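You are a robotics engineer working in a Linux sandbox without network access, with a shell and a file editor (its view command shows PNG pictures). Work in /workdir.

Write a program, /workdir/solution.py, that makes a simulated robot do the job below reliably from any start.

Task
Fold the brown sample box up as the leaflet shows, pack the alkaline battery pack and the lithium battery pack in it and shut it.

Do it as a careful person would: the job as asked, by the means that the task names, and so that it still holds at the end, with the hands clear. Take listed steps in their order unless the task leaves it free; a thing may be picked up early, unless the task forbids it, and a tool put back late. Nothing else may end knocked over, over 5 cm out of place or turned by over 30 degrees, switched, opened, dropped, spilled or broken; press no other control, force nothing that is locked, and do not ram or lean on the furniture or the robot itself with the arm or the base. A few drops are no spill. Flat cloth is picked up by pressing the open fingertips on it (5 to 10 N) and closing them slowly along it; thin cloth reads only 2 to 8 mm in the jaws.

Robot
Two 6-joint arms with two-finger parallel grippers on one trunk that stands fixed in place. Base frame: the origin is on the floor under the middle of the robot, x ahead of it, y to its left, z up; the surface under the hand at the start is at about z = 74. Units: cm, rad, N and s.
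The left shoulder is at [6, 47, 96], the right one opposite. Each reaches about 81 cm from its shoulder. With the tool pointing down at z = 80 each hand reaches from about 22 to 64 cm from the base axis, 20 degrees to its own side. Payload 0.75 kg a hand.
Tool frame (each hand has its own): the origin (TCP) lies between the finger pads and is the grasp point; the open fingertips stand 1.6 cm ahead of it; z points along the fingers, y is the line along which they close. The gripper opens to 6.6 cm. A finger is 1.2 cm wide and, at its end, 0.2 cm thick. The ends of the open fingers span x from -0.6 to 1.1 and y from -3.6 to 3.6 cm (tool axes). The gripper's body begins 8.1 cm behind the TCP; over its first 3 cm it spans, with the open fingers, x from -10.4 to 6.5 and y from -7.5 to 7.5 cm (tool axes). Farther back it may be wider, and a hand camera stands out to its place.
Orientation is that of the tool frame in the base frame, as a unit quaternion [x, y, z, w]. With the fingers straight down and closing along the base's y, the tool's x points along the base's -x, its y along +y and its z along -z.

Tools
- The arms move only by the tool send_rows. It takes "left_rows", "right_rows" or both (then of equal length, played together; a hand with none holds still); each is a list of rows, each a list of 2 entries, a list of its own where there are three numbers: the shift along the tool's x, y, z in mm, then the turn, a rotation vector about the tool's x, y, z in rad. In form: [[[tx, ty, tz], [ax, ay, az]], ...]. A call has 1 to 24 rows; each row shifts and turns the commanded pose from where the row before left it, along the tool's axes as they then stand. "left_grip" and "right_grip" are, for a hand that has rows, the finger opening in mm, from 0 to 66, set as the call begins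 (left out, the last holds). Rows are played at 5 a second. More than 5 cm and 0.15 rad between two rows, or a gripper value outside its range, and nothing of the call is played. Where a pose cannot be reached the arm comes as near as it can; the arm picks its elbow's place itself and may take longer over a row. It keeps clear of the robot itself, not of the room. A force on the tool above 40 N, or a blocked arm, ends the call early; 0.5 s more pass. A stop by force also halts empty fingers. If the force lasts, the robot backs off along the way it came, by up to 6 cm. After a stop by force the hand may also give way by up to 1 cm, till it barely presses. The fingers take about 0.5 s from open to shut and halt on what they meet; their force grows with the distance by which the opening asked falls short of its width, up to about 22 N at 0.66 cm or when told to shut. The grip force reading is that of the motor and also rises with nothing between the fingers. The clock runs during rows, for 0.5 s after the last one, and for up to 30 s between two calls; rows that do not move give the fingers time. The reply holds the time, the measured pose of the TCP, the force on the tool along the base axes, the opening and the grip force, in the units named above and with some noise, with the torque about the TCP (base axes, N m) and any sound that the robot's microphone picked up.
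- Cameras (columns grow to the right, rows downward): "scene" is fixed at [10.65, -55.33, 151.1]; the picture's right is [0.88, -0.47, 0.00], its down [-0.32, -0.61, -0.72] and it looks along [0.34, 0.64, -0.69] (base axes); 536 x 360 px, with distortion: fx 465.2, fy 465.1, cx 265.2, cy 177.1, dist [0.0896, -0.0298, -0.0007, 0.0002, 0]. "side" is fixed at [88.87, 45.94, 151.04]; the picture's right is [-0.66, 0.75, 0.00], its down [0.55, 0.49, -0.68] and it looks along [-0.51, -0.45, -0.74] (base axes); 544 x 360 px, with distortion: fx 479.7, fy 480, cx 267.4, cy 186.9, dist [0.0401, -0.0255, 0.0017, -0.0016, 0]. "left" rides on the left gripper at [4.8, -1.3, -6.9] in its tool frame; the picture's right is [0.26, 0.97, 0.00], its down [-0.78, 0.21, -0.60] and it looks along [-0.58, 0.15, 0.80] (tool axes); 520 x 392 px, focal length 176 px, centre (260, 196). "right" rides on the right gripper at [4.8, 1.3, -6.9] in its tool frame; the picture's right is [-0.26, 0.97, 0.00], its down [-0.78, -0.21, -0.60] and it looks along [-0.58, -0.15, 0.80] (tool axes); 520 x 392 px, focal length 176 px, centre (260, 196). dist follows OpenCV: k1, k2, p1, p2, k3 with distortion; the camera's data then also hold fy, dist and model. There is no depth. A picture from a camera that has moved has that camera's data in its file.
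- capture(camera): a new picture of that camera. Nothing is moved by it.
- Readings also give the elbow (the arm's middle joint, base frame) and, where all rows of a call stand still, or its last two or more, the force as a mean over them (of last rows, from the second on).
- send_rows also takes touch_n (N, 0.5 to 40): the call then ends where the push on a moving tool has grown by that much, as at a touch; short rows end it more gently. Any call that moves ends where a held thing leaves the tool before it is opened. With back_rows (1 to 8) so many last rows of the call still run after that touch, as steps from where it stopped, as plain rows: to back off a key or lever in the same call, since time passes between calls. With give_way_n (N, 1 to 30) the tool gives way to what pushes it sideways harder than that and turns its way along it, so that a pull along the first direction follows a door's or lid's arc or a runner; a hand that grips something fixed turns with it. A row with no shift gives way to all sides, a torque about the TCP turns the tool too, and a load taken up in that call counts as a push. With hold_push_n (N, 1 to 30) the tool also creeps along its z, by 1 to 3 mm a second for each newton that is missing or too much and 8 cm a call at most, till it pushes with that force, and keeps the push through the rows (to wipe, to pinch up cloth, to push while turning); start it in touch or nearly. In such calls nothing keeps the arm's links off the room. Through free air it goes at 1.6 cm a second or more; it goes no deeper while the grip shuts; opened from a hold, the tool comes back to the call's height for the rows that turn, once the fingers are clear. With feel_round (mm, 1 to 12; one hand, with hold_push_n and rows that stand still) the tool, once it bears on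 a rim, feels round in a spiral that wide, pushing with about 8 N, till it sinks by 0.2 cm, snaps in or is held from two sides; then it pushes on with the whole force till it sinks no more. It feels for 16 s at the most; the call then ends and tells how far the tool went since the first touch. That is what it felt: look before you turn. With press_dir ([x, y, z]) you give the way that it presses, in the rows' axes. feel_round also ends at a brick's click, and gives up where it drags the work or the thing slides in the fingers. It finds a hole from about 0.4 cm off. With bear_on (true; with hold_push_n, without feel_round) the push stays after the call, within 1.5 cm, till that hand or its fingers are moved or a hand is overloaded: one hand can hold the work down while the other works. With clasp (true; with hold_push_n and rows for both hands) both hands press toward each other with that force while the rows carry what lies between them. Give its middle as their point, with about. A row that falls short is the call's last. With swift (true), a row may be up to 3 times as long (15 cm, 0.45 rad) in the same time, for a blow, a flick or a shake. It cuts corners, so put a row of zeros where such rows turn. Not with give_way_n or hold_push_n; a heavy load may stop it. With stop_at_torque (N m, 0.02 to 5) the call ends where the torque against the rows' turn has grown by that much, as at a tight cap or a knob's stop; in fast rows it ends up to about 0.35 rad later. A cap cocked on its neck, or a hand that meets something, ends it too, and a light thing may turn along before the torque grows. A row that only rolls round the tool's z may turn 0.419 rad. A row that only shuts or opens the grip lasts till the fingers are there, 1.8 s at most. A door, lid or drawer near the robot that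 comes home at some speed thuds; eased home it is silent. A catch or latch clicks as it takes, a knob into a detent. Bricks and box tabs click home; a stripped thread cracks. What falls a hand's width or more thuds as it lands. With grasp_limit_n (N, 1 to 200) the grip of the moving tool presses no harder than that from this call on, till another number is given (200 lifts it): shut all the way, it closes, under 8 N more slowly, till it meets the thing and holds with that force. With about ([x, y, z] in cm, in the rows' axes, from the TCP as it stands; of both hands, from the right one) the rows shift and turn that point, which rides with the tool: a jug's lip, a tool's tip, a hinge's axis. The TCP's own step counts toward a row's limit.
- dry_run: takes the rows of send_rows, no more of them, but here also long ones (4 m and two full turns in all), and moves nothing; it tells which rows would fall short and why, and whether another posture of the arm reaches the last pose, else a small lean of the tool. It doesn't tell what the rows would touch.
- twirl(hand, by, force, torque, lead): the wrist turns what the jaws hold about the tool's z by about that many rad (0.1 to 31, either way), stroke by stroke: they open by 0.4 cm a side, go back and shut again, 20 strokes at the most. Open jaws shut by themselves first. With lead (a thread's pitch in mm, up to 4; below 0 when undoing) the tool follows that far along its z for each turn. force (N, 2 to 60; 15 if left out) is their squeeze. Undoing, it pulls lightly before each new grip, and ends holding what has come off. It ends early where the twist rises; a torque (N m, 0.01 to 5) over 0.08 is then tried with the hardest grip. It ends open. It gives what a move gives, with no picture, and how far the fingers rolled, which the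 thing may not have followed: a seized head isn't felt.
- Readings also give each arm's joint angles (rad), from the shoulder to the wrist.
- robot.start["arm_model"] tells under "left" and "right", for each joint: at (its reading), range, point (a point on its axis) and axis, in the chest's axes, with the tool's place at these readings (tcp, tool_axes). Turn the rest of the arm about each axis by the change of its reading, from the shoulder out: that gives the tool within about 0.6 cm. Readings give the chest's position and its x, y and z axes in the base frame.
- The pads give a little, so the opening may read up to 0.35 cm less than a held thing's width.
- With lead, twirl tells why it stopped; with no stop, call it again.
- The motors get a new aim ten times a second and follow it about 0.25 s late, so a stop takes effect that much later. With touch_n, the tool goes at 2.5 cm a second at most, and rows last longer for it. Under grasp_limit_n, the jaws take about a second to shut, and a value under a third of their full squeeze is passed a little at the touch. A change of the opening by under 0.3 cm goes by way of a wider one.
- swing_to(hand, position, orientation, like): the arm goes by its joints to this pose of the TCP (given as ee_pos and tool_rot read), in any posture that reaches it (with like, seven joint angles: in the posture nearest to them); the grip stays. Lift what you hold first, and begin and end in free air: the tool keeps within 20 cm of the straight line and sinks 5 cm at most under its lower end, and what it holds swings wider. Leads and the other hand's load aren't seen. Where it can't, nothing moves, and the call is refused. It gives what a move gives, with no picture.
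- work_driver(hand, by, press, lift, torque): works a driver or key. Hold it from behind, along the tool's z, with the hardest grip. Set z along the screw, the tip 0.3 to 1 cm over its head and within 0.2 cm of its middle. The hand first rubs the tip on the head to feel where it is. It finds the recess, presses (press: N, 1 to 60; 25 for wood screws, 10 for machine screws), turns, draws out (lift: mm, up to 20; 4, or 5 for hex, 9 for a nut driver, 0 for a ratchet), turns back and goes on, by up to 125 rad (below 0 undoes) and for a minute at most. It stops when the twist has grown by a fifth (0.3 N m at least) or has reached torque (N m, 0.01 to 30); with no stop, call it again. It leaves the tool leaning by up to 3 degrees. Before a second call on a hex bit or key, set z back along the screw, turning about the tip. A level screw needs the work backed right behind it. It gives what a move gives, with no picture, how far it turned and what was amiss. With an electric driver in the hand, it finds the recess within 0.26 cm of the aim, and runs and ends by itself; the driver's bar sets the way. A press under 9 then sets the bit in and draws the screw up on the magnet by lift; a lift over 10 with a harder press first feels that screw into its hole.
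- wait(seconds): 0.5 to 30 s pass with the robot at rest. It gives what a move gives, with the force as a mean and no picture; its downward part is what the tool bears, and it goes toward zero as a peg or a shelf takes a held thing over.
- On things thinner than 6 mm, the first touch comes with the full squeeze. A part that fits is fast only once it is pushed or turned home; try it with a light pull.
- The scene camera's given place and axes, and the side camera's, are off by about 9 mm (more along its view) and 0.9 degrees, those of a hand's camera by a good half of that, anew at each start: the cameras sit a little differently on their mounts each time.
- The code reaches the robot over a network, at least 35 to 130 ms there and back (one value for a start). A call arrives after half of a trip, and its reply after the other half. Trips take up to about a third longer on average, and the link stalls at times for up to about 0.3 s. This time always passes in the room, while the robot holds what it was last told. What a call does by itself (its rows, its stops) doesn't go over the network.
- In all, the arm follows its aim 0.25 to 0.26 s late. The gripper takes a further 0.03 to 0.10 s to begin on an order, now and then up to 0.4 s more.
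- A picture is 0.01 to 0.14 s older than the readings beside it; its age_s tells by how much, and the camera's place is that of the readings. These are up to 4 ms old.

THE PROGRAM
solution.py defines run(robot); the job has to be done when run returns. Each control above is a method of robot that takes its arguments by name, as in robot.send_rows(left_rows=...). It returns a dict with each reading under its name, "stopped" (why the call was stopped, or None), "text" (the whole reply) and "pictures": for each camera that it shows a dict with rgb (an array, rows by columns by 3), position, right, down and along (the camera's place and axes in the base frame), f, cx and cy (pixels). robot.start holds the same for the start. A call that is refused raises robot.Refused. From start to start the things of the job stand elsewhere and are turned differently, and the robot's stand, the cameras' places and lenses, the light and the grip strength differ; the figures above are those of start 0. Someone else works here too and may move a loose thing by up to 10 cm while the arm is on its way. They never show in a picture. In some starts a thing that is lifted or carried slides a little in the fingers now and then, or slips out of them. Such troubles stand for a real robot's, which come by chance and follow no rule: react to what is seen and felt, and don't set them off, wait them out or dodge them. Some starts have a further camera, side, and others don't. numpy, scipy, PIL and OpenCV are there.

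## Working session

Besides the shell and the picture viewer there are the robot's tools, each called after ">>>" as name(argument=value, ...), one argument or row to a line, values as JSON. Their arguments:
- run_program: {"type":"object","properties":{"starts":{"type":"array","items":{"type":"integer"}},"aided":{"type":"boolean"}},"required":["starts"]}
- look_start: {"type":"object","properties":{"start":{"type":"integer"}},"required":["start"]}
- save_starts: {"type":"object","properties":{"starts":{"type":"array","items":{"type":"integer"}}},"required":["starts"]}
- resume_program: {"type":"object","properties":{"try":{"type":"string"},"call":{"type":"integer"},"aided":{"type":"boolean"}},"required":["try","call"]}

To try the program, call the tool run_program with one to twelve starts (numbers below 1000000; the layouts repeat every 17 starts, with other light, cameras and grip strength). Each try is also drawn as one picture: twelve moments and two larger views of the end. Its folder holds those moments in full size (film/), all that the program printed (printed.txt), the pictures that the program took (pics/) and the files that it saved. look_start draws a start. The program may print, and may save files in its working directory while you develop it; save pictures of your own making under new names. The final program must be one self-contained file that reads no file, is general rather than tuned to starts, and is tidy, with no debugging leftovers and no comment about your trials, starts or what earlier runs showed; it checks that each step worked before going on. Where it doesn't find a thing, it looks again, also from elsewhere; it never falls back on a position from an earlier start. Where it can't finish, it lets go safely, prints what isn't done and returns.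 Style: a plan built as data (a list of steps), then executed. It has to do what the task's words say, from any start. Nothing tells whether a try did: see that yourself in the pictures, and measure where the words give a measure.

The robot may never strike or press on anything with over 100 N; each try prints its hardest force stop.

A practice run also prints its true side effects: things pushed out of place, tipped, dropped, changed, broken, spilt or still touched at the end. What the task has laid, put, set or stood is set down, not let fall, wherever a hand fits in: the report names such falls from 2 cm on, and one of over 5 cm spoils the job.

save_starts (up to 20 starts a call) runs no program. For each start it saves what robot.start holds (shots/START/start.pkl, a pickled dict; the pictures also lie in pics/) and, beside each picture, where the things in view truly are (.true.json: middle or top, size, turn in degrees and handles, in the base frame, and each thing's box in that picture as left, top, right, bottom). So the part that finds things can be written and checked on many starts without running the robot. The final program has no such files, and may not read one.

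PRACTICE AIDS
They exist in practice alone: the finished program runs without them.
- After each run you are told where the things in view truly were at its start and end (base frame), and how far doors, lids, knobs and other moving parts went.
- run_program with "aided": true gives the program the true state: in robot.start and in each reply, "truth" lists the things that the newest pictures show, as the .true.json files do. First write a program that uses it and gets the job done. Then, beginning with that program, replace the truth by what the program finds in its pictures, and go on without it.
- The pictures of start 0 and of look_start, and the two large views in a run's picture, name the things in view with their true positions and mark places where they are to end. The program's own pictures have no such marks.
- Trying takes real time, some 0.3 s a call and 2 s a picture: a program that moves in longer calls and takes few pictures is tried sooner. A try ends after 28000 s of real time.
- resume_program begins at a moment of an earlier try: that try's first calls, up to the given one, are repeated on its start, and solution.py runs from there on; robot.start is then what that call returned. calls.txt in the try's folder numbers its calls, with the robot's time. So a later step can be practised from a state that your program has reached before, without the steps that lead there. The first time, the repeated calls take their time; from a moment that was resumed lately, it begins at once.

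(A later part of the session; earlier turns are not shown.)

```bash
cd /workdir/dev; cat h_steps.py
```

```text
# ---------------------------------------------------------------- folding

ROLL, SPRUNG, LATCHED = ("front", "top", "inner"), (52, 55, 63), (89, 80, 99)
LID, OPEN, AJAR, SHUT = ("back", "lid", "flap"), (52, 40, 68), (85, 88, 87), (89, 92, 87)
BACKING = Stance(EY, -45, width=4.0)
NEAR, FAR, FRONT, BACK = 1, -1, -1, 1
SIDE_WIDTH, LID_LENGTH = 3.75, FLAP_Y - LID_Y
BENCH = 38.0    # this far ahead of the robot both hands reach all round the box


def rolled(angle):
    """The way that a panel of the front wall's roll points when it has turned by this angle in all."""
    return sind(angle) * EZ - cosd(angle) * EY


def on_roll(angles, along):
    """The point on the inner wall's middle line that lies so far beyond its crease."""
    front, top, inner = np.cumsum(angles)
    return hinge_point("front") + WALL * rolled(front) + (TOP_Y - INNER_Y) * rolled(top) + along * rolled(inner)


def on_lid(back, lid, along, flap=0.0, down=0.0):
    """A point on the lid's outer face, so far from its hinge, or from there so far down the flap."""
    poses = panel_poses({"back": back, "lid": lid, "flap": flap})
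    return apply(poses["flap" if down else "lid"], (0, LID_Y + along + down, 0))


class Folding(Hands):
    """The steps at the card. Each makes one attempt and then looks what has come of it."""

    attempt, seated = 0, False

    def measure_room(self):
        """The blank as it lies shows where the table is free: how far ahead its near and far side are worked."""
        farthest = apply(self.world.box(), EDGE_POINTS)[:, 0].max()
        self.room = {NEAR: np.clip(farthest - 9.5, 39.3, 41), FAR: np.clip(farthest - 14, 36.8, BENCH)}

    def named(self, part, s, *end):
        """The hinge of a part that the box has on its near and on its far side."""
        return (part, s * int(self.near[0]), *end)

    def angle(self, hinge):
        return self.world.angles()[hinge]

    def varied(self, *values):
        return values[self.attempt % len(values)]

    def stands(self, least, *parts):
        """Whether these parts together have turned far enough; after each attempt a little less will do."""
        total = sum(self.angle(part if part in PANELS and isinstance(part, str) else self.named(*part)) for part in parts)
        return total >= least * (1 - 0.025 * self.attempt)

    def lies_at_bench(self):
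        miss = gap(self.world.box(), self.bench(self.room[FAR]))
        return np.linalg.norm(miss[:2]) < 1.8 and abs(miss[5]) < 0.06

    def bring(self):
        """Draw the box to its place with a fingertip of each hand."""
        goal, presses = self.bench(self.room[FAR]), dict.fromkeys(HANDS, 8.0)
        spots = {hand: min((np.array([x, y, CARD]) for x in (0, -5, 5)),
                           key=lambda spot: max(abs(apply(self.world.box(), spot)[0] - BENCH), 6))
                 for hand, y in ((self.bow, -10 if self.angle("front") < 10 else -1), (self.stern, 19))}
        for hand in sorted(HANDS, key=lambda hand: hand not in self.holding):
            self.follow(hand, *self.rise(hand, 9),
                        self.touch(hand, apply(self.world.box(), spots[hand] + 8 * EZ), 4.0, by_joints=True), width=0)
            self.look(hand)
        start = self.world.box()
        self.rig.move({hand: [self.touch(hand, apply(start, spot + EZ), 2.0), self.touch(hand, apply(start, spot), 0.5),
                              self.touch(hand, apply(start, spot), 0.5, -presses[hand] * EZ)] for hand, spot in spots.items()})
        miss = gap(start, goal)
        count = int(np.linalg.norm(miss[:2]) + 25 * abs(miss[5])) // 5 + 1
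        for shares in np.linspace(0, 1, 5 * count + 1)[1:].reshape(count, 5):
            presses = {hand: press - 0.7 * max(self.rig.reply[hand + "_ft_force"][2] - 18, 0) for hand, press in presses.items()}
            self.rig.move({hand: [self.touch(hand, apply(blend(start, goal, share), spot), 5.0,
                                             4 * unit(apply(goal, spot) - apply(start, spot)) - presses[hand] * EZ)
                                  for share in shares] for hand, spot in spots.items()})
        self.rig.move({hand: self.rise(hand, 9) for hand in HANDS})
        self.world.place_box(*goal[:2, 3], rotvec_of(goal[:3, :3])[2], 1.0, 0.05)
        self.look(self.bow)
        self.look(self.stern)

    def pin(self, hand, y, room=BENCH):
        """Hold the floor down and draw the box to where the other hand has room."""
        self.hold(hand, 0, y, width=4.5, surface=CARD + PACK[2] * (len(self.world.stowed) == 2))
        self.slide(hand, room)

    def loosen(self, s):
        """Pin a side and tilt the rest up from it: with that leverage friction is enough."""
        side = self.named("side", s)
        lever, room = Lever(side, -2 * SIDE_X - SIDE_WIDTH), self.room[FAR] if s == NEAR else BENCH + 0.7
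        self.hoped = {side: 20}
        self.stand_aside(self.bow, -14)
        if self.way_to_bench(room).any():
            self.pin(self.stern, 5.0, room)
        self.hold(self.stern, (SIDE_X + 0.95) * side[1], 0, width=0)
        self.stroke(self.bow, Stance(-EY, -28, 7 * lever.out, 5.0 if s == NEAR else 6.6, lever.out), lever, 0, 48, [(0, self.varied(10, 13, 8, 13))], 3)
        self.follow(self.stern, *self.rise(self.stern, 9))
        self.check(self.bow, -14)

    def stand_up(self, s):
        """Overfold a side, so that its crease takes a set, and let it spring back upright."""
        side = self.named("side", s)
        lever, top = Lever(side, SIDE_WIDTH, -3.2), 148 - 2 * s + self.varied(0, 5, 10, 10)
        self.hoped = {side: 87, **{self.named("ear", s, e): -12 for e in (FRONT, BACK)}}
        self.stand_aside(self.bow, -14)
        self.pin(self.stern, 2.5, self.room[s])
        stance = Stance(-EY, -25, 10 * lever.out, 6.3 if s == NEAR else 4.5, lever.out)
        self.stroke(self.bow, stance, lever, self.angle(side), top, [(30, 9), (60, 0)], 5)
        self.check(self.bow, -14)

    def turn_ear(self, s, e):
        """Push an ear round, low down so that its side does not tip in."""
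        ear, side, out = self.named("ear", s, e), self.named("side", s), s * self.near
        hand = self.bow if e == FRONT else self.stern
        stance = Stance(e * EY, -25, 7 * out, 4.5, out)

        def ray(angle):
            return cosd(angle) * e * EY - sind(angle) * out

        def tip(angle, height=0.75):
            return (SIDE_X + 0.1) * out + e * EAR_Y * EY + height * EZ + 3.3 * ray(angle - 4 - 10 * abs(sind(angle)))

        self.hoped = {ear: 88, side: 78}
        self.stand_aside(hand, 14 * e)
        self.pin(self.other(hand), -2.5 * e, self.room[s])
        start, top = self.angle(ear), self.varied(140, 145, 150, 150)
        self.come(hand, stance, tip(start - 30, 6))
        self.look(hand)
        self.follow(hand, self.aim(stance, tip(start - 30), 1.5),
                    *[self.aim(stance, tip(a), 0.7, 2 * ray(a + 90)) for a in np.arange(top, start, -15)[::-1]])
        self.rig.wait(5)
        self.follow(hand, *[self.aim(stance, tip(a)) for a in (top - 20, 100, 70)], self.aim(stance, tip(60, 7), 2.0))
        self.check(hand, 14 * e)

    def square_side(self, s):
        """Turning the ears leaves a side leaning out; push it upright again."""
        lever = Lever(self.named("side", s), SIDE_WIDTH, -3.2)
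        stance, reach = Stance(-EY, -25, 10 * lever.out, 4.5, lever.out), 0.1 - 0.2 * self.attempt
        self.hoped = {lever.hinge: 86}
        self.stand_aside(self.bow, -14)
        self.pin(self.stern, 2.5)
        self.come(self.bow, stance, lever.pivot + 2.5 * lever.out + 5.5 * EZ)
        self.look(self.bow)
        path = (2.2, 2.7, 2.0, 0), (reach, 2.7, 0.6, 2), (reach, 2.7, 0.6, 2), (1.6, 2.7, 0.8, 0), (1.6, 6.5, 2.0, 0)
        self.follow(self.bow, *[self.aim(stance, lever.pivot + out * lever.out + up * EZ, pace, -push * lever.out)
                                for out, up, pace, push in path])
        self.check(self.bow, -14)

    def lever_up(self, e):
        """Pin the front or back wall by its crease and tilt the tray up from it by one of its sides."""
        hand, wall, aside = (self.bow, "front", (-14, 10)) if e == FRONT else (self.stern, "back", (30, 18))
        lifter, top = self.other(hand), (40 if e == FRONT else 32) + 3 * self.attempt
        stance = Stance(self.inward[lifter], 47 if e == FRONT else 37, width=2.8)
        spot = SIDE_X * self.near - 2.0 * e * EY + 1.8 * EZ

        def grip(angle, force=0.0):
            tilted = about(hinge_point(wall), -np.radians(angle) * PANELS[wall][2])
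            return self.aim_at(tilted @ stance.tool_at(spot), 1.0, force * tilted[:3, 2])

        self.hoped = {wall: 0.63 * (top - 12)}
        self.stand_aside(lifter, -14 * e)
        self.hold(hand, 0, e * (END_Y + 1.1), width=2.4, back=38)
        self.slide(hand, BENCH)
        self.come(lifter, stance, spot - 4.5 * stance.rot[:, 2])
        self.look(lifter)
        self.follow(lifter, grip(0))
        self.follow(lifter, *[grip(0)] * 4, width=0)
        self.follow(lifter, *[grip(angle, 3) for angle in np.linspace(0, top, 6)[1:]])
        self.rig.wait(5)
        self.follow(lifter, grip(0.6 * top))
        self.stand_aside(hand, *aside)
        self.follow(lifter, grip(0.3 * top), grip(0))
        self.follow(lifter, *[grip(0)] * 3, self.aim(stance, spot - 4.5 * stance.rot[:, 2], 1.5), width=2.4)
        self.check(hand, *aside)

    def raise_front(self):
        """Get a finger under the end of the roll and fold the front wall up with it."""
        lever = Lever("front", 7.77)
        self.hoped = {"front": 45, "top": 0, "inner": 0}
        self.stand_aside(self.bow, -14)
        self.hold(self.stern, 0, 4.0, width=4.0, back=30)
        self.slide(self.stern, BENCH)
        self.stroke(self.bow, Stance(self.near, 0, 20 * lever.out, 4.5, lever.out), lever, self.angle("front"), 92,
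                    [(30, 4), (60, 0)], 5)
        self.check(self.bow, -14)

    def front_raised(self):
        return self.stands(38, "front") or self.stands(30, "top", "inner")

    def roll_angles(self):
        return np.array([self.angle(hinge) for hinge in ROLL])

    def crimp_top(self):
        """Grip the inner wall and bend the roll's top at the fingertips, so that rolling will not load the ears."""
        hand, start, goal = self.bow, self.roll_angles(), np.array([18, 92 + 5 * self.attempt, 7])

        def grip(angles, back=0.0, force=0.0, pace=1.0):
            return self.aim(Stance(self.near, 0, (max(sum(angles), 60) - 90) * EY), on_roll(angles, back - 0.5), pace,
                            -force * rolled(angles[0] + 90))

        self.hoped = {"front": 30, "top": 52, "inner": 0}
        self.hold(self.stern, 0, 5.5, width=4.0, back=35)
        self.come(hand, Stance(self.near, 0, (max(sum(start), 60) - 90) * EY, 3.6), on_roll(start, 5.5))
        self.look(hand)
        self.follow(hand, grip(start))
        self.follow(hand, *[grip(start)] * 4, width=0)
        self.braced(hand, grip(0.7 * start + 0.3 * goal, force=3.5), grip(goal, force=5))
        self.rig.wait(5)
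        rest = np.array([22, 0.63 * (goal[1] - 10), 0])
        self.braced(hand, grip(rest))
        self.follow(hand, *[grip(rest)] * 3, grip(rest, 6.0, pace=2.0), width=3.4)
        self.check(hand, -14, spread=5)

    def set_front(self):
        """Crimping has drawn the front wall down; fold it up again."""
        lever = Lever("front", 4.0)
        self.hoped = {"front": 50}
        self.stand_aside(self.bow, -14)
        self.hold(self.stern, 0, 5.5, width=4.0, back=35)
        self.stroke(self.bow, Stance(self.near, 0, 15 * lever.out, 6.0, lever.out), lever, self.angle("front"),
                    self.varied(84, 89, 94), [(30, 7), (60, 0)], 5)
        self.check(self.bow, -14)

    def lock_front(self):
        """One finger rolls the inner wall over while the other backs the front wall; then they squeeze its tabs home."""
        hand, start, clicks = self.bow, self.roll_angles(), self.rig.clicks
        rolling, away = Stance(self.near, 0, -42 * EY, 3.1, EY), -rolled(sum(start) + 90)
        first, curled = on_roll(start, 2.4) + 0.15 * away, 0.8 * self.stands(90, "top", "inner")

        def astride(lean, outer, width, z, down, inward, pace=0.4):
            return self.aim(Stance(self.near, 0, -lean * EY, width, -EY), (0, outer, z), pace, inward * EY - down * EZ)

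        def squeeze(width, z, down, force=200):
            aim = astride(0, -7.7 if width else -7.45, width, z, down, 0)
            self.rig.move({hand: [aim] * 5}, {hand: width}, grasp_limit_n=force)

        self.hoped = dict(zip(ROLL, SPRUNG))
        self.hold(self.stern, 0, 5.5, width=4.0, back=35)
        self.come(hand, rolling, first + 1.8 * away + 2 * EZ, 11)
        self.look(hand)
        self.braced(hand, self.aim(rolling, first + 1.5 * away), self.aim(rolling, first, 0.6),
                    astride(42, -9.0, 3.1, 2.85 - curled, 1, 4, 0.6))
        self.braced(hand, astride(42, -8.3, 3.1, 2.8 - curled, 1, 4))
        self.braced(hand, astride(25, -8.25, 3.1, 2.9 - curled, 5, 2, 0.6))
        self.braced(hand, astride(10, -8.15, 3.1, 2.6 - curled / 2, 9, 1, 0.6))
        self.braced(hand, astride(0, -8.1, 3.1, 1.9, 10, 1, 0.6))
        for width, z in ((2.2, 1.2), (1.5, 0.8), (0, 0.6)):
            squeeze(width, z, 7)
        self.rig.wait(4)
        for _ in range(5):
            if self.rig.clicks > clicks:
                break
            for width, z, down, force in ((1.4, 0.6, 4, 200), (1.4, 1.7, 0, 200), (0, 1.7, 0, 200), (0, 0.6, 14, 9), (0, 0.6, 10, 200)):
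                squeeze(width, z, down, force)
            self.rig.wait(2)
        self.follow(hand, Aim(self.rig.tool(hand), 1.0), Aim(pose(0.3 * EZ) @ self.rig.tool(hand), 1.0))
        self.follow(hand, *[Aim(self.rig.tool(hand))] * 3, width=3.0)
        self.follow(hand, *self.rise(hand, 7))
        for hinge, angle in zip(ROLL, LATCHED if self.rig.clicks > clicks else SPRUNG):
            self.world.expect(hinge, angle, 3)
        self.hoped = dict(zip(ROLL, LATCHED))
        self.check(hand, -14, spread=3)
        self.seated = False

    def front_locked(self):
        return self.angle("front") > 78 and sum(self.roll_angles()) > 245

    def press_roll(self):
        """Press the locked roll down square, which seats its tabs."""
        stance = Stance(EY, width=3.0)
        self.hoped = dict.fromkeys([*ROLL, ("side", 1), ("side", -1)], 90)
        self.stand_aside(self.stern, 30, 20)
        self.come(self.bow, stance, (0, -7.0, 5.5))
        self.look(self.bow)
        self.follow(self.bow, self.aim(stance, (0, -7.0, 4.2), 1.0), self.aim(stance, (0, -7.0, 4.1), 0.5, -22 * EZ))
        self.rig.wait(2)
        self.follow(self.bow, *self.rise(self.bow, 9))
        self.check(self.bow, -14, spread=2)
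        self.seated = True

    def roll_seated(self):
        return self.seated and self.front_locked()

    def lid_slope(self):
        return self.angle("back") + self.angle("lid")

    def lid_edge(self):
        return apply(panel_poses(self.world.angles())["flap"], (0, 28.5, CARD / 2))

    def lid_lifted(self):
        return self.lid_edge()[2] > 2.0

    def raise_back(self):
        """Get a finger under the lid's end and fold the back wall up with it."""
        hand, stance, lever = self.stern, Stance(self.near, 0, 40 * EY, 5.5, EY), Lever("back", 18.2)
        self.hoped = {"back": 28, "lid": 8, "flap": 0}
        self.stand_aside(hand, 30)
        self.pin(self.bow, 2.0)
        self.come(hand, stance, self.lid_edge() + 2.5 * EY + 3 * EZ)
        self.look(hand)
        _, y, z = self.lid_edge()
        low = max(z - 2.2, 0.3)
        self.follow(hand, self.aim(stance, (0, y + 1.5, low), 1.5), self.aim(stance, (0, y - 1.6, low), 1.0))
        self.braced(hand, *[self.aim(stance, lever.edge(a), 2.0, 1.5 * lever.ray(a + 90))
                            for a in np.linspace(np.degrees(np.arcsin(low / lever.length)) + 5, 100, 10)])
        self.rig.wait(6)
        self.braced(hand, *[self.aim(stance, lever.edge(a)) for a in (80, 60, 40, 22)],
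                    self.aim(stance, lever.edge(22) + 4.5 * EY), self.aim(stance, lever.edge(22) + 5 * EY + 9 * EZ))
        self.check(hand, 30, 20)

    def twist_wing(self, s):
        """Grip a wing by its end and roll the hand about its crease, slanting so that the inner finger clears the lid.

        The lid is raised meanwhile where the wrist would else have to pass through its straight posture."""
        hand, wing, top = self.stern, self.named("wing", s), self.varied(160, 164, 168, 168)

        def lid(rise):
            return panel_poses({"back": self.angle("back") + rise, "lid": self.angle("lid")})["lid"]

        def grip(angle, off=0.0, pace=1.0, raised=True):
            steep = raised * (s == FAR) * (62 - self.lid_slope())
            place = lid(np.interp(angle, (start + 10, max(start + 50, 110)), (0, steep)))
            along, ray = place[:3, 1], cosd(angle) * wing[1] * EX + sind(angle) * place[:3, 2]
            slant = np.interp(angle, (60, 140), (14, 42))
            ahead = -cosd(slant) * along - sind(slant) * ray
            tip = apply(place, (wing[1] * WING_X, 23.0, CARD / 2)) + 2.1 * ray + 0.6 * ahead + off * along
            return self.aim_at(pointing(tip, ahead, s * ray), pace, by_joints=off > 8)

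        self.hoped = {wing: 88, "back": self.angle("back") + 3, "flap": self.angle("flap") - 3}
        self.pin(self.bow, 2.0, self.room[s])
        start = self.angle(wing)
        self.follow(hand, *self.rise(hand, 12), grip(start, 10, 3.0))
        self.follow(hand, grip(start, 7.5, 3.0), width=2.6, free=True)
        self.look(hand)
        start = self.angle(wing)
        self.follow(hand, grip(start, 4, 3.0), grip(start))
        self.follow(hand, *[grip(start)] * 4, width=0)
        self.braced(hand, *[grip(a) for a in np.linspace(start, top - 20, 8)[1:]])
        self.braced(hand, grip(top - 10))
        self.braced(hand, grip(top))
        self.rig.wait(5)
        self.braced(hand, *[grip(a) for a in np.linspace(top, 100, 5)[1:]], grip(90, raised=False))
        tool, way = self.rig.tool(hand), (self.world.box() @ lid(0))[:3, 1]
        self.follow(hand, *[Aim(tool)] * 3, Aim(pose(4 * way) @ tool, 1.5), Aim(pose(7 * way) @ tool), width=1.8)
        self.check(hand, 30, 20)

    def crimp_flap(self):
        """Grip the flap and bend it over at the fingertips."""
        hand, lever = self.stern, Lever("back", FLAP_Y - END_Y)
        start = self.lid_slope()
        slope = max(start + self.angle("flap"), 45)

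        def grip(angle, slope, along=0.5, force=0.0):
            return self.aim(Stance(self.near, 0, (90 - slope) * EY), self.flap_crease(angle) + along * lever.ray(slope), 1.5,
                            -force * lever.ray(angle + 90))

        self.hoped = {"flap": 66, "back": 20, "lid": 4}
        self.pin(self.bow, 2.0)
        self.come(hand, Stance(self.near, 0, (90 - slope) * EY, 4.5), self.flap_crease(start) + 4.5 * lever.ray(slope - 8), 14)
        self.look(hand)
        self.follow(hand, grip(start, slope))
        self.follow(hand, *[grip(start, slope)] * 4, width=0)
        self.braced(hand, grip(start, slope + 20, force=1.5), grip(18, 135 + 4 * self.attempt, force=1.5))
        self.rig.wait(5)
        self.braced(hand, grip(25, 92))
        self.follow(hand, *[grip(25, 92)] * 3, grip(25, 92, 5.0), width=4)
        self.check(hand, 30, 20)

    def flap_crease(self, slope):
        """Where the flap's crease is when the back wall has turned so far that the lid slopes by this angle."""
        lid = self.angle("lid")
        return apply(panel_poses({"back": slope - lid, "lid": lid})["lid"], hinge_point("flap"))

    def lid_down(self):
        return self.lid_slope() > 167

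    def lid_home(self):
        return self.lid_slope() > 177 - self.attempt

    def shut(self):
        self.hoped = dict(zip(LID, SHUT))
        if self.lower_lid():
            self.tuck_flap()
            self.press_home()
        self.check_lid(OPEN)

    def shut_tight(self):
        """Press a lid that has crept up down again."""
        self.hoped = dict(zip(LID, SHUT))
        self.come(self.stern, BACKING, (0, END_Y + 3, 3), 10)
        self.come(self.bow, self.on_top(), on_lid(90, 90, 12.7) + 4 * EZ)
        self.look(self.bow)
        self.press_home()
        self.check_lid(AJAR)

    def check_lid(self, otherwise):
        self.let_go()
        self.stand_aside(self.stern, 16, 20)
        for hinge, angle in zip(LID, otherwise):
            self.world.expect(hinge, angle, 5)
        self.check(self.bow, -14, 16, spread=4)

    def lower_lid(self):
        """Get the fingertips under the lid's end and push it over. Tells whether its wings went between the sides."""
        hand, stance = self.stern, Stance(EY, -60, width=4.0)
        self.stand_aside(hand, 30, 20)
        self.hold(self.bow, 0, -7.2, width=4.0, back=38, surface=WALL + CARD)
        self.slide(self.bow, BENCH)
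        back, lid = self.angle("back"), self.angle("lid")

        def tip(back, lid):
            slope = back + lid
            return on_lid(back, lid, LID_LENGTH) - 3.2 * rolled(180 - max(slope, 48)) - np.interp(slope, (70, 110), (1.3, 0)) * EZ

        def push(back, lid, pace, force):
            return self.aim(stance, tip(back, lid), pace, force * rolled(90 - back - lid))

        self.come(hand, stance, tip(back, lid) + 6 * EY + 2 * EZ, 12)
        self.follow(hand, self.aim(stance, tip(back, lid) + 4 * EY - 0.7 * EZ), self.aim(stance, tip(back, lid) - 0.7 * EZ, 1.5))
        self.braced(hand, *[push(a, lid, 2.0, 1.5) for a in np.linspace(back, 90, 7)[1:]],
                    *[push(90, a, 2.0, 2) for a in np.linspace(lid, 38, 4)[1:]])
        for angle in (46, 54, 62, 70):
            self.braced(hand, push(90, angle, 0.7, 3))
            if np.linalg.norm(self.where(hand, stance) - tip(90, angle)) > 1.3:
                return False
        self.rig.wait(4)
        self.world.expect("back", 90, 2)
        self.world.expect("lid", 69, 4)
        return True

    def behind(self, gap, force=0.0, pace=0.6):
        return self.aim(BACKING, (0, END_Y + CARD + gap, 2.8), pace, -force * EY)

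    def on_top(self):
        return Stance(self.near, 0, -5 * EY, 3.4, EY)

    def tuck_flap(self):
        """Cradle the lid's front edge, push the flap in against the other hand and lead it down behind the front wall."""
        hand, stance = self.bow, Stance(self.near, 0, -17 * EY, 3.4, -EY)

        def cradle(lid, flap, force, pace=0.5, shift=NONE):
            return self.aim(stance, on_lid(90, lid, LID_LENGTH, flap, 1.5) + shift, pace, force * EY - 2 * EZ * (force > 0))

        self.follow(hand, self.aim(*self.holding.pop(hand), 1.0), self.aim(Stance(EY, 40, width=4.0), (0, -11, 6), 1.5))
        self.follow(hand, self.aim(stance, (0, -11, 10), by_joints=True), width=3.4, free=True)
        self.look(hand)
        flap = self.angle("flap")
        self.follow(hand, cradle(70, flap, 0, 2.0, 1.5 * EZ - 0.6 * EY), cradle(72, flap, 0))
        self.follow(self.stern, *self.rise(self.stern, 11), self.aim(BACKING, (0, 11, 8)), self.behind(1.6, pace=3.0), self.behind(0))
        self.rig.move({hand: [cradle(73, 85, 1), cradle(74, 104, 2)], self.stern: [self.behind(0, 3)]})
        self.follow(hand, cradle(82, 102, 2))
        self.follow(hand, self.aim(self.on_top(), on_lid(90, 82, 12.7), 0.5, -2 * EZ))

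    def press_home(self):
        """Hold the lid down and the back wall upright till their creases have given."""
        self.rig.move({self.bow: [self.aim(self.on_top(), on_lid(90, 90, 12.7), 0.5, -7 * EZ)], self.stern: [self.behind(0, 4)]})
        self.rig.wait(30)
        self.follow(self.bow, *self.rise(self.bow, 10))
        self.follow(self.stern, self.behind(3, pace=1.0))

    def let_go(self):
        """Open the fingers a little and back both hands off, first along their fingers and then up."""
        for hand in sorted(HANDS, key=lambda hand: hand in self.holding):
            tool = self.rig.tool(hand)
            if hand not in self.holding and tool[2, 3] < TABLE_Z + 18:
                self.follow(hand, *[Aim(tool)] * 3, Aim(tool @ pose(-5 * EZ), 1.5), width=min(self.rig.widths[hand] + 1.2, 6.6))
            if aims := self.rise(hand, 12):
                self.follow(hand, *aims)
```

```bash
cd /workdir/dev; cat e_move.py g_hands.py
```

```text
# ---------------------------------------------------------------- moving

STIFFNESS = np.array([150, 265, 230, 40, 50, 30]) * 100.0    # N cm / rad
FRICTION = np.radians([0.2, 0.35, 0.58, 0.3, 0.33, 0.3])
LOADED_FRICTION = np.radians([0, 1.0, 0, 0, 0, 0])
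DROOP = np.radians([0, 1.4, 0.9, 0, 0, 0])


class Aim:
    """A pose that a tool is to truly reach, at so many cm a row, pressing with a force (N, base axes)."""

    def __init__(self, tool, pace=3.0, press=(0, 0, 0), by_joints=False):
        self.tool, self.pace, self.press, self.by_joints = tool, pace, np.array(press, float), by_joints


class Arm:
    """Turns aims into rows, leading each joint by the angle that its friction holds it back."""

    def __init__(self, world, hand, q):
        self.world, self.hand, self.chain = world, hand, world.chains[hand]
        self.lag = np.zeros((2, 6))
        self.restart(q, self.chain.forward(q))

    def restart(self, q, command):
        self.q, self.command, self.way, self.press = q, command, np.zeros(6), np.zeros(3)

    def lead(self, q, way, press):
        levers = self.chain.weight_levers(q)
        tool, points, axes = self.chain.links(q)
        torque = np.cross(axes, apply(tool, [TIP_X, 0, TIP_Z]) - points) @ press
        learnt = (self.lag[0] * (1 - way) + self.lag[1] * (1 + way)) / 2
        return way * (FRICTION + LOADED_FRICTION * np.abs(levers)) - DROOP * levers + learnt + torque / STIFFNESS

    def posture(self, tool):
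        """The readings for a tool pose, with the elbow up and the wrist bent down, and the miss."""
        heading = np.arctan2(*(tool[:2, 3] - self.chain.points[0, :2])[::-1])
        roll = (heading - np.arctan2(*-tool[1::-1, 0]) + np.pi) % (2 * np.pi) - np.pi
        sign = self.chain.axes[0, 2]
        guess = np.array([sign * heading, 0.3, 1.2, 0, 1.4, sign * np.clip(roll, -2.6, 2.6)])
        return self.world.readings_for(self.hand, tool, guess)

    def at_ease(self, tool):
        """Whether the arm reaches a pose with room to spare."""
        q, miss = self.posture(tool)
        points = self.chain.links(q)[1]
        return (miss < 0.1 and np.linalg.norm(points[4] - points[1]) < 58.8 and abs(q[4]) > 0.3
                and min((q - self.chain.low).min(), (self.chain.high - q).min()) > 0.15)

    def stations(self, aims, q):
        """The joint readings and force for each row along the aims."""
        here, press, out = self.world.tool(self.hand, q), self.press, []
        for aim in aims:
            d = gap(here, aim.tool)
            if aim.by_joints:
                goal, miss = self.posture(aim.tool)
                if miss > 0.3:
                    raise Failed(f"the {self.hand} hand cannot reach {np.round(aim.tool[:3, 3], 1)}")
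                count = int(max(np.linalg.norm(d[:3]) / aim.pace, np.abs(goal - q).max() / 0.125)) + 1
                out += [(p, aim.press) for p in np.linspace(q, goal, count + 1)[1:]]
                here, press, q = aim.tool, aim.press, goal
                continue
            count = int(np.ceil(max(np.linalg.norm(d[:3]) / aim.pace, np.linalg.norm(d[3:]) / min(0.11, 0.1 * aim.pace),
                                    np.linalg.norm(aim.press - press) / 4, 0.5)))
            for share in np.arange(1, count + 1) / count:
                q, miss = self.world.readings_for(self.hand, blend(here, aim.tool, share), q)
                if miss > 0.3:
                    raise Failed(f"the {self.hand} hand cannot reach {np.round(aim.tool[:3, 3], 1)}")
                out.append((q, press + share * (aim.press - press)))
            here, press = aim.tool, aim.press
        return out

    def commands(self, stations, q):
        """The commanded poses that bring the arm from readings q through the stations."""
        out, way = [], self.way
        for target, press in stations:
            way = np.clip(way + (target - q) / 0.001, -1, 1)
            q = target
            out.append((self.chain.forward(q + self.lead(q, way, press)), q, way, press))
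        return out

    def learn(self, before, q):
        """Take in how far the joints that just ran freely have fallen short."""
        ran = (np.abs(self.way) == 1) & ((q - before) * self.way > 0.004)
        short = np.clip(self.q - q, -0.01, 0.01) * ran
        self.lag += 0.5 * short * np.array([self.way < 0, self.way > 0])


def row_between(a, b):
    step = inverse(a) @ b
    return [(10 * step[:3, 3]).tolist(), rotvec_of(step[:3, :3]).tolist()]


class Rig:
    """The robot, driven by true poses."""

    def __init__(self, robot):
        self.robot, self.carrying, self.clicks = robot, False, 0
        self.world = World(robot.start)
        self.read(robot.start)
        self.arms = {hand: Arm(self.world, hand, self.joints[hand]) for hand in HANDS}

    def read(self, reply):
        self.reply = reply
        self.clicks += str(reply.get("heard")).count("click")
        self.joints = {hand: np.array(reply[hand + "_joint angles"])[JOINTS] for hand in HANDS}
        self.widths = {hand: reply[hand + "_gripper_width"] for hand in HANDS}

    def tool(self, hand):
        return self.world.tool(hand, self.joints[hand])

    def measured(self, hand):
        return pose(self.reply[hand + "_ee_pos"], Rotation.from_quat(self.reply[hand + "_tool_rot"]).as_matrix())

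    def wait(self, seconds):
        self.read(self.robot.wait(seconds=seconds))

    def view(self, camera):
        return View(camera, self.robot.capture(camera=camera)["pictures"][camera], self.joints, self.widths)

    def swing(self, hand, target):
        """Go through free air by the joints; afterwards the commanded pose is known."""
        arm = self.arms[hand]
        q, _ = arm.posture(target)
        command = arm.chain.forward(q)
        try:
            self.read(self.robot.swing_to(hand=hand, position=command[:3, 3].tolist(),
                                          orientation=Rotation.from_matrix(command[:3, :3]).as_quat().tolist(),
                                          like=np.insert(q, 2, 0).tolist()))
        except self.robot.Refused:
            return
        arm.restart(q, command)

    def move(self, aims, grips=None, free=False, **options):
        """Play {hand: [Aim, ...]} together; grips gives {hand: opening in cm}."""
        plans = {hand: arm.commands(arm.stations(aims[hand], self.joints[hand]), self.joints[hand]) if hand in aims
                 else [(arm.command, arm.q, arm.way, arm.press)] for hand, arm in self.arms.items()}
        rows = [{hand: plan[min(i, len(plan) - 1)] for hand, plan in plans.items()}
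                for i in range(max(len(plan) for plan in plans.values()))]
        options.update({hand + "_grip": 10 * width for hand, width in (grips or {}).items()})
        while rows:
            before, rows = self.joints, self.shortened(rows)
            hands = [hand for hand in HANDS if hand in aims or not np.allclose(rows[-1][hand][0], self.arms[hand].command)]
            rows = rows[self.play(hands, rows[:24], options):]
            for hand in aims if free else ():
                self.arms[hand].learn(before[hand], self.joints[hand])

    def shortened(self, rows):
        """The same rows, with those that are too long cut up."""
        last, out = {hand: arm.command for hand, arm in self.arms.items()}, []
        for row in rows:
            steps = [gap(last[hand], state[0]) for hand, state in row.items()]
            count = int(max(max(np.linalg.norm(d[:3]) / 4.8, np.linalg.norm(d[3:]) / 0.145) for d in steps)) + 1
            for share in np.arange(1, count + 1) / count:
                out.append({hand: (blend(last[hand], state[0], share), *state[1:]) for hand, state in row.items()})
            last = {hand: state[0] for hand, state in row.items()}
        return out

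    def play(self, hands, rows, options):
        """Send rows and tell how many were done. Card that slides out between the fingers only interrupts them."""
        call = dict(options)
        for hand in hands:
            commands = [self.arms[hand].command] + [row[hand][0] for row in rows]
            call[hand + "_rows"] = [row_between(a, b) for a, b in zip(commands, commands[1:])]
        try:
            self.read(self.robot.send_rows(**call))
        except self.robot.Refused as refusal:
            raise Failed(f"a move was refused: {refusal}") from None
        for hand in hands:
            arm = self.arms[hand]
            arm.command, arm.q, arm.way, arm.press = rows[-1][hand]
        trouble = self.reply["stopped"] or ("out of reach" in self.reply["text"] and "out of reach")
        if not trouble:
            return len(rows)
        for hand in HANDS if self.reply["stopped"] else hands:
            self.arms[hand].restart(self.joints[hand], self.measured(hand))
        row = re.search(r"row (\d+).*left the tool", trouble)
        if row is None or self.carrying:
            raise Failed(f"a move was stopped: {trouble}")
        return min(int(row[1]), len(rows)) - 1
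# ---------------------------------------------------------------- working at the box

PAD_X, PAD_HALF = 0.15, 0.75
HOLD, CREASE_TORQUE = 18.0, 27.0
NONE = np.zeros(3)


def tilt(lean):
    return turn(np.radians(np.cross(EZ, lean)))


class Stance:
    """How a hand stands: the side that its camera is on, the degrees by which it leans back from the camera
    and over to a side, its opening, and the side of the finger whose tip is meant."""

    def __init__(self, camera, back=0.0, over=NONE, width=0.0, finger=NONE):
        x = unit(camera)
        self.rot = tilt(over) @ tilt(-back * x) @ np.column_stack([x, np.cross(x, EZ), -EZ])
        self.width = width
        self.tip = np.array([PAD_X, np.sign(self.rot[:, 1] @ finger) * width / 2, TIP_Z])

    def tool_at(self, point):
        return pose(point + PAD_HALF * abs(self.rot[2, 0]) * EZ - self.rot @ self.tip, self.rot)

    def point_of(self, tool):
        return apply(tool, self.tip) - PAD_HALF * abs(tool[2, 0]) * EZ


def pointing(tip, ahead, camera):
    """The tool pose with the fingertips' middle at tip, the fingers pointing ahead and the camera to that side."""
    z = unit(ahead)
    y = unit(np.cross(z, camera))
    rot = np.column_stack([np.cross(y, z), y, z])
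    return pose(tip - rot @ [PAD_X, 0, TIP_Z], rot)


class Lever:
    """A flat stretch of card that turns about one hinge, cut across at a place along that hinge.

    With a length below zero it is the stretch on the floor's side of the hinge."""

    def __init__(self, hinge, length, station=0.0):
        axis = PANELS[hinge][2]
        self.hinge, self.length, self.out = hinge, abs(length), np.sign(length) * np.cross(EZ, axis)
        self.pivot = hinge_point(hinge) + station * np.abs(axis)

    def ray(self, angle):
        return cosd(angle) * self.out + sind(angle) * EZ

    def edge(self, angle):
        return self.pivot + self.length * self.ray(angle)


class Hands:
    """The two hands' moves and looks in the box frame. The bow hand works at the front wall, the stern hand at the lid."""

    def __init__(self, rig):
        self.rig, self.world = rig, rig.world
        self.holding, self.hoped = {}, {}

    def share_out(self):
        """Give each hand the end of the box that lies on its side."""
        self.bow, self.stern = HANDS if np.cos(self.world.part("box")[5]) < 0 else HANDS[::-1]
        self.near = EX if self.bow == "left" else -EX
        self.inward = {self.bow: EY, self.stern: -EY}

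    def other(self, hand):
        return HANDS[hand == "left"]

    def all_views(self):
        return [self.rig.view(camera) for camera in (*self.world.fixed, *HANDS)]

    def take_in(self, views, outcomes=({},), doubt=1.0, spread=9.0):
        """Keep the outcome, given as {hinge: angle}, that fits the views best. Tells whether they show the box."""
        def suppose(outcome):
            self.world.box_may_have_moved(0.4 * doubt, 0.02 * doubt)
            self.world.hinges_may_have_turned(doubt)
            for hinge, angle in outcome.items():
                self.world.expect(hinge, angle, spread)

        _, share, state = max((weigh(self.world, views, lambda outcome=outcome: suppose(outcome)) for outcome in outcomes),
                              key=lambda result: result[0])
        if share > 0.55:
            self.world.x, self.world.cov = state
            self.world.packs.update({colour: self.world.box() @ place for colour, place in self.world.stowed.items()})
        return share > 0.55

    def look(self, hand):
        """Bring the box's place up to date from a hand's camera, or else from all cameras."""
        if not self.take_in([self.rig.view(hand)]) and not self.take_in(self.all_views()[::-1], doubt=2.5):
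            raise Failed("the box is not where it was")

    def outcomes(self, shares):
        """How the hinges would stand if they had turned by these shares of what was hoped for."""
        now = self.world.angles()
        return [{hinge: now[hinge] + share * (angle - now[hinge]) for hinge, angle in self.hoped.items()} for share in shares]

    def check(self, hand, y, height=10.0, spread=9.0):
        """Stand aside and see whether the hinges have turned as hoped, part of the way or not at all."""
        close = self.rig.view(hand)
        self.stand_aside(hand, y, height)
        views = [self.rig.view(hand), self.rig.view(self.other(hand)), close]
        if not self.take_in(views, self.outcomes((1, 0.5, 0)), 2.0, spread):
            raise Failed("the box is not where it was")
        self.hoped = {}

    def aim_at(self, tool, pace=3.0, press=NONE, by_joints=False):
        box = self.world.box()
        return Aim(box @ tool, pace, box[:3, :3] @ press, by_joints)

    def aim(self, stance, point, pace=3.0, press=NONE, by_joints=False):
        return self.aim_at(stance.tool_at(np.array(point, float)), pace, press, by_joints)

    def touch(self, hand, point, pace=3.0, press=NONE, by_joints=False):
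        """An aim for the shut fingertips at a point in the base frame, leaning as far as the reach needs."""
        inward = (self.world.chains[hand].points[0] - point) * [1, 1, 0]
        lean = np.clip(2.8 * (np.linalg.norm(inward) - 53), 0, 42)
        return Aim(Stance(inward, -lean).tool_at(point), pace, press, by_joints)

    def where(self, hand, stance):
        return stance.point_of(inverse(self.world.box()) @ self.rig.tool(hand))

    def follow(self, hand, *aims, width=None, free=False):
        self.rig.move({hand: aims}, None if width is None else {hand: width}, free=free)

    def rise(self, hand, height):
        """Aims that take the push off a hand where it is and lift its fingertips to a height."""
        tool = self.rig.tool(hand)
        now = apply(tool, [PAD_X, 0, TIP_Z])[2] - TABLE_Z
        self.holding.pop(hand, None)
        if now > height - 0.5:
            return []
        clear = pose(max(4.5 - now, 0) * EZ) @ tool
        return [Aim(tool, 1.0), Aim(clear, 2.0), Aim(clear @ pose((height - max(now, 4.5)) / tool[2, 2] * EZ))]

    def come(self, hand, stance, point, height=9.0):
        """Bring a hand over the walls to a point in free air."""
        point = np.array(point, float)
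        above = point + stance.rot[:, 2] * max(height - point[2], 0) / stance.rot[2, 2]
        self.follow(hand, *self.rise(hand, height), self.aim(stance, above, 4.0, by_joints=True), free=False)
        self.follow(hand, self.aim(stance, point), width=stance.width, free=True)

    def stand_aside(self, hand, y, height=10.0):
        stance = Stance(self.inward[hand], 25, width=self.rig.widths[hand])
        if abs(y) - np.sign(y) * self.where(hand, stance)[1] > 1.0 or hand in self.holding:
            self.come(hand, stance, (0, y, height), height)

    def hold(self, hand, x, y, width=6.0, back=25.0, surface=CARD):
        """Pin the card to the table with the open fingertips."""
        if hand in self.holding and tuple(self.holding[hand][1][:2]) == (x, y):
            return
        stance, point = Stance(self.inward[hand], back, width=width), np.array([x, y, surface])
        self.come(hand, stance, (x, y, max(5, surface + 2.5)))
        self.look(hand)
        self.follow(hand, self.aim(stance, point + 0.8 * EZ, 2.0), self.aim(stance, point, 0.5),
                    self.aim(stance, point, 0.5, -HOLD * EZ))
        self.holding[hand] = stance, point

    def bench(self, distance):
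        """The pose in which the box is worked: across the robot and that far ahead of it."""
        return pose((distance, 2 * self.near[0], TABLE_Z), turn(np.pi * EZ * (self.bow == "left")))

    def way_to_bench(self, distance):
        """The shift and turn that the box needs, as far as they matter. It must not lie too near the robot."""
        miss = gap(self.world.box(), self.bench(distance)) * [1, 1, 0, 0, 0, 1]
        return miss * (np.abs(miss) > [0.5 if miss[0] > 0 else 1.0, 2.5, 0, 0, 0, 0.06])

    def slide(self, hand, distance):
        """Draw the box along the table with the hand that holds it, till it lies square and that far ahead."""
        box, tool, miss = self.world.box(), self.rig.tool(hand), self.way_to_bench(distance)
        if miss.any():
            goal = pose(miss[:3]) @ about(box[:3, 3], miss[3:]) @ tool
            drag = 4 * miss[:3] / max(np.linalg.norm(miss[:3]), 1)
            self.follow(hand, Aim(tool, 1.0, -10 * EZ), Aim(goal, 1.0, drag - 10 * EZ), Aim(goal, 1.0, -HOLD * EZ))
            self.world.x[self.world.index["box"]] += miss
            self.world.box_may_have_moved(0.7, 0.04)

    def braced(self, hand, *aims):
        """Follow aims while the other hand holds against half of their hardest push."""
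        brace = self.aim(*self.holding[self.other(hand)])
        brace.press = -0.5 * max((aim.press * [1, 1, 0] for aim in aims), key=np.linalg.norm) - HOLD * EZ
        self.rig.move({hand: aims, self.other(hand): [brace]})

    def stroke(self, hand, stance, lever, start, top, pushes, dwell):
        """Set a finger's pad against a panel's edge, carry the edge up its arc, hold it there and let it back.

        pushes tells, as (angle, N), how hard the pad bears on the edge; at first only friction lifts it."""
        def push(angle):
            return np.interp(angle, *zip(*pushes))

        self.come(hand, stance, lever.edge(start) + lever.out + 4.5 * EZ)
        self.look(hand)
        reach = np.interp(start, (0, 90), (0.8, 1.3))
        depth = min(lever.edge(start)[2], 1.2)
        touch = lever.edge(start) - depth * EZ
        low = -5 * EZ if depth < 0.6 else NONE
        self.follow(hand, self.aim(stance, touch + reach * lever.out + EZ, 2.0),
                    self.aim(stance, touch + reach * lever.out, 0.5, low))
        self.braced(hand, *[self.aim(stance, touch, 0.4, share * low - push(start) * lever.out) for share in (1, 0.3, 0.3)])

        def station(angle, bearing):
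            across = np.interp(angle - start, (0, 15), (0, CREASE_TORQUE * np.interp(angle, (40, 90, 130, 145), (1, 0.6, 0.6, 1.7))))
            press = across / lever.length * lever.ray(angle + 90) - push(angle) * lever.ray(angle)
            tip = lever.edge(angle) - min(depth, lever.length / 4) * lever.ray(max(angle, 80))
            pace = lever.length * np.interp(angle - start, (2, 10, 60), (0.012, 0.04, 0.12 if depth < 0.6 else 0.16))
            return self.aim(stance, tip, pace if bearing else 2 * pace, press * bearing)

        count = int((top - start) / 8) + 2
        self.braced(hand, *[station(a, 1) for a in np.linspace(start + 2, top, count)])
        self.rig.wait(dwell)
        rest = 0.35 * (top - 10)
        self.braced(hand, *[station(a, 0) for a in np.linspace(top - 5, rest, count // 3 + 2)],
                    self.aim(stance, lever.edge(rest) + 1.5 * lever.out), self.aim(stance, lever.edge(rest) + 1.5 * lever.out + 4 * EZ))
```

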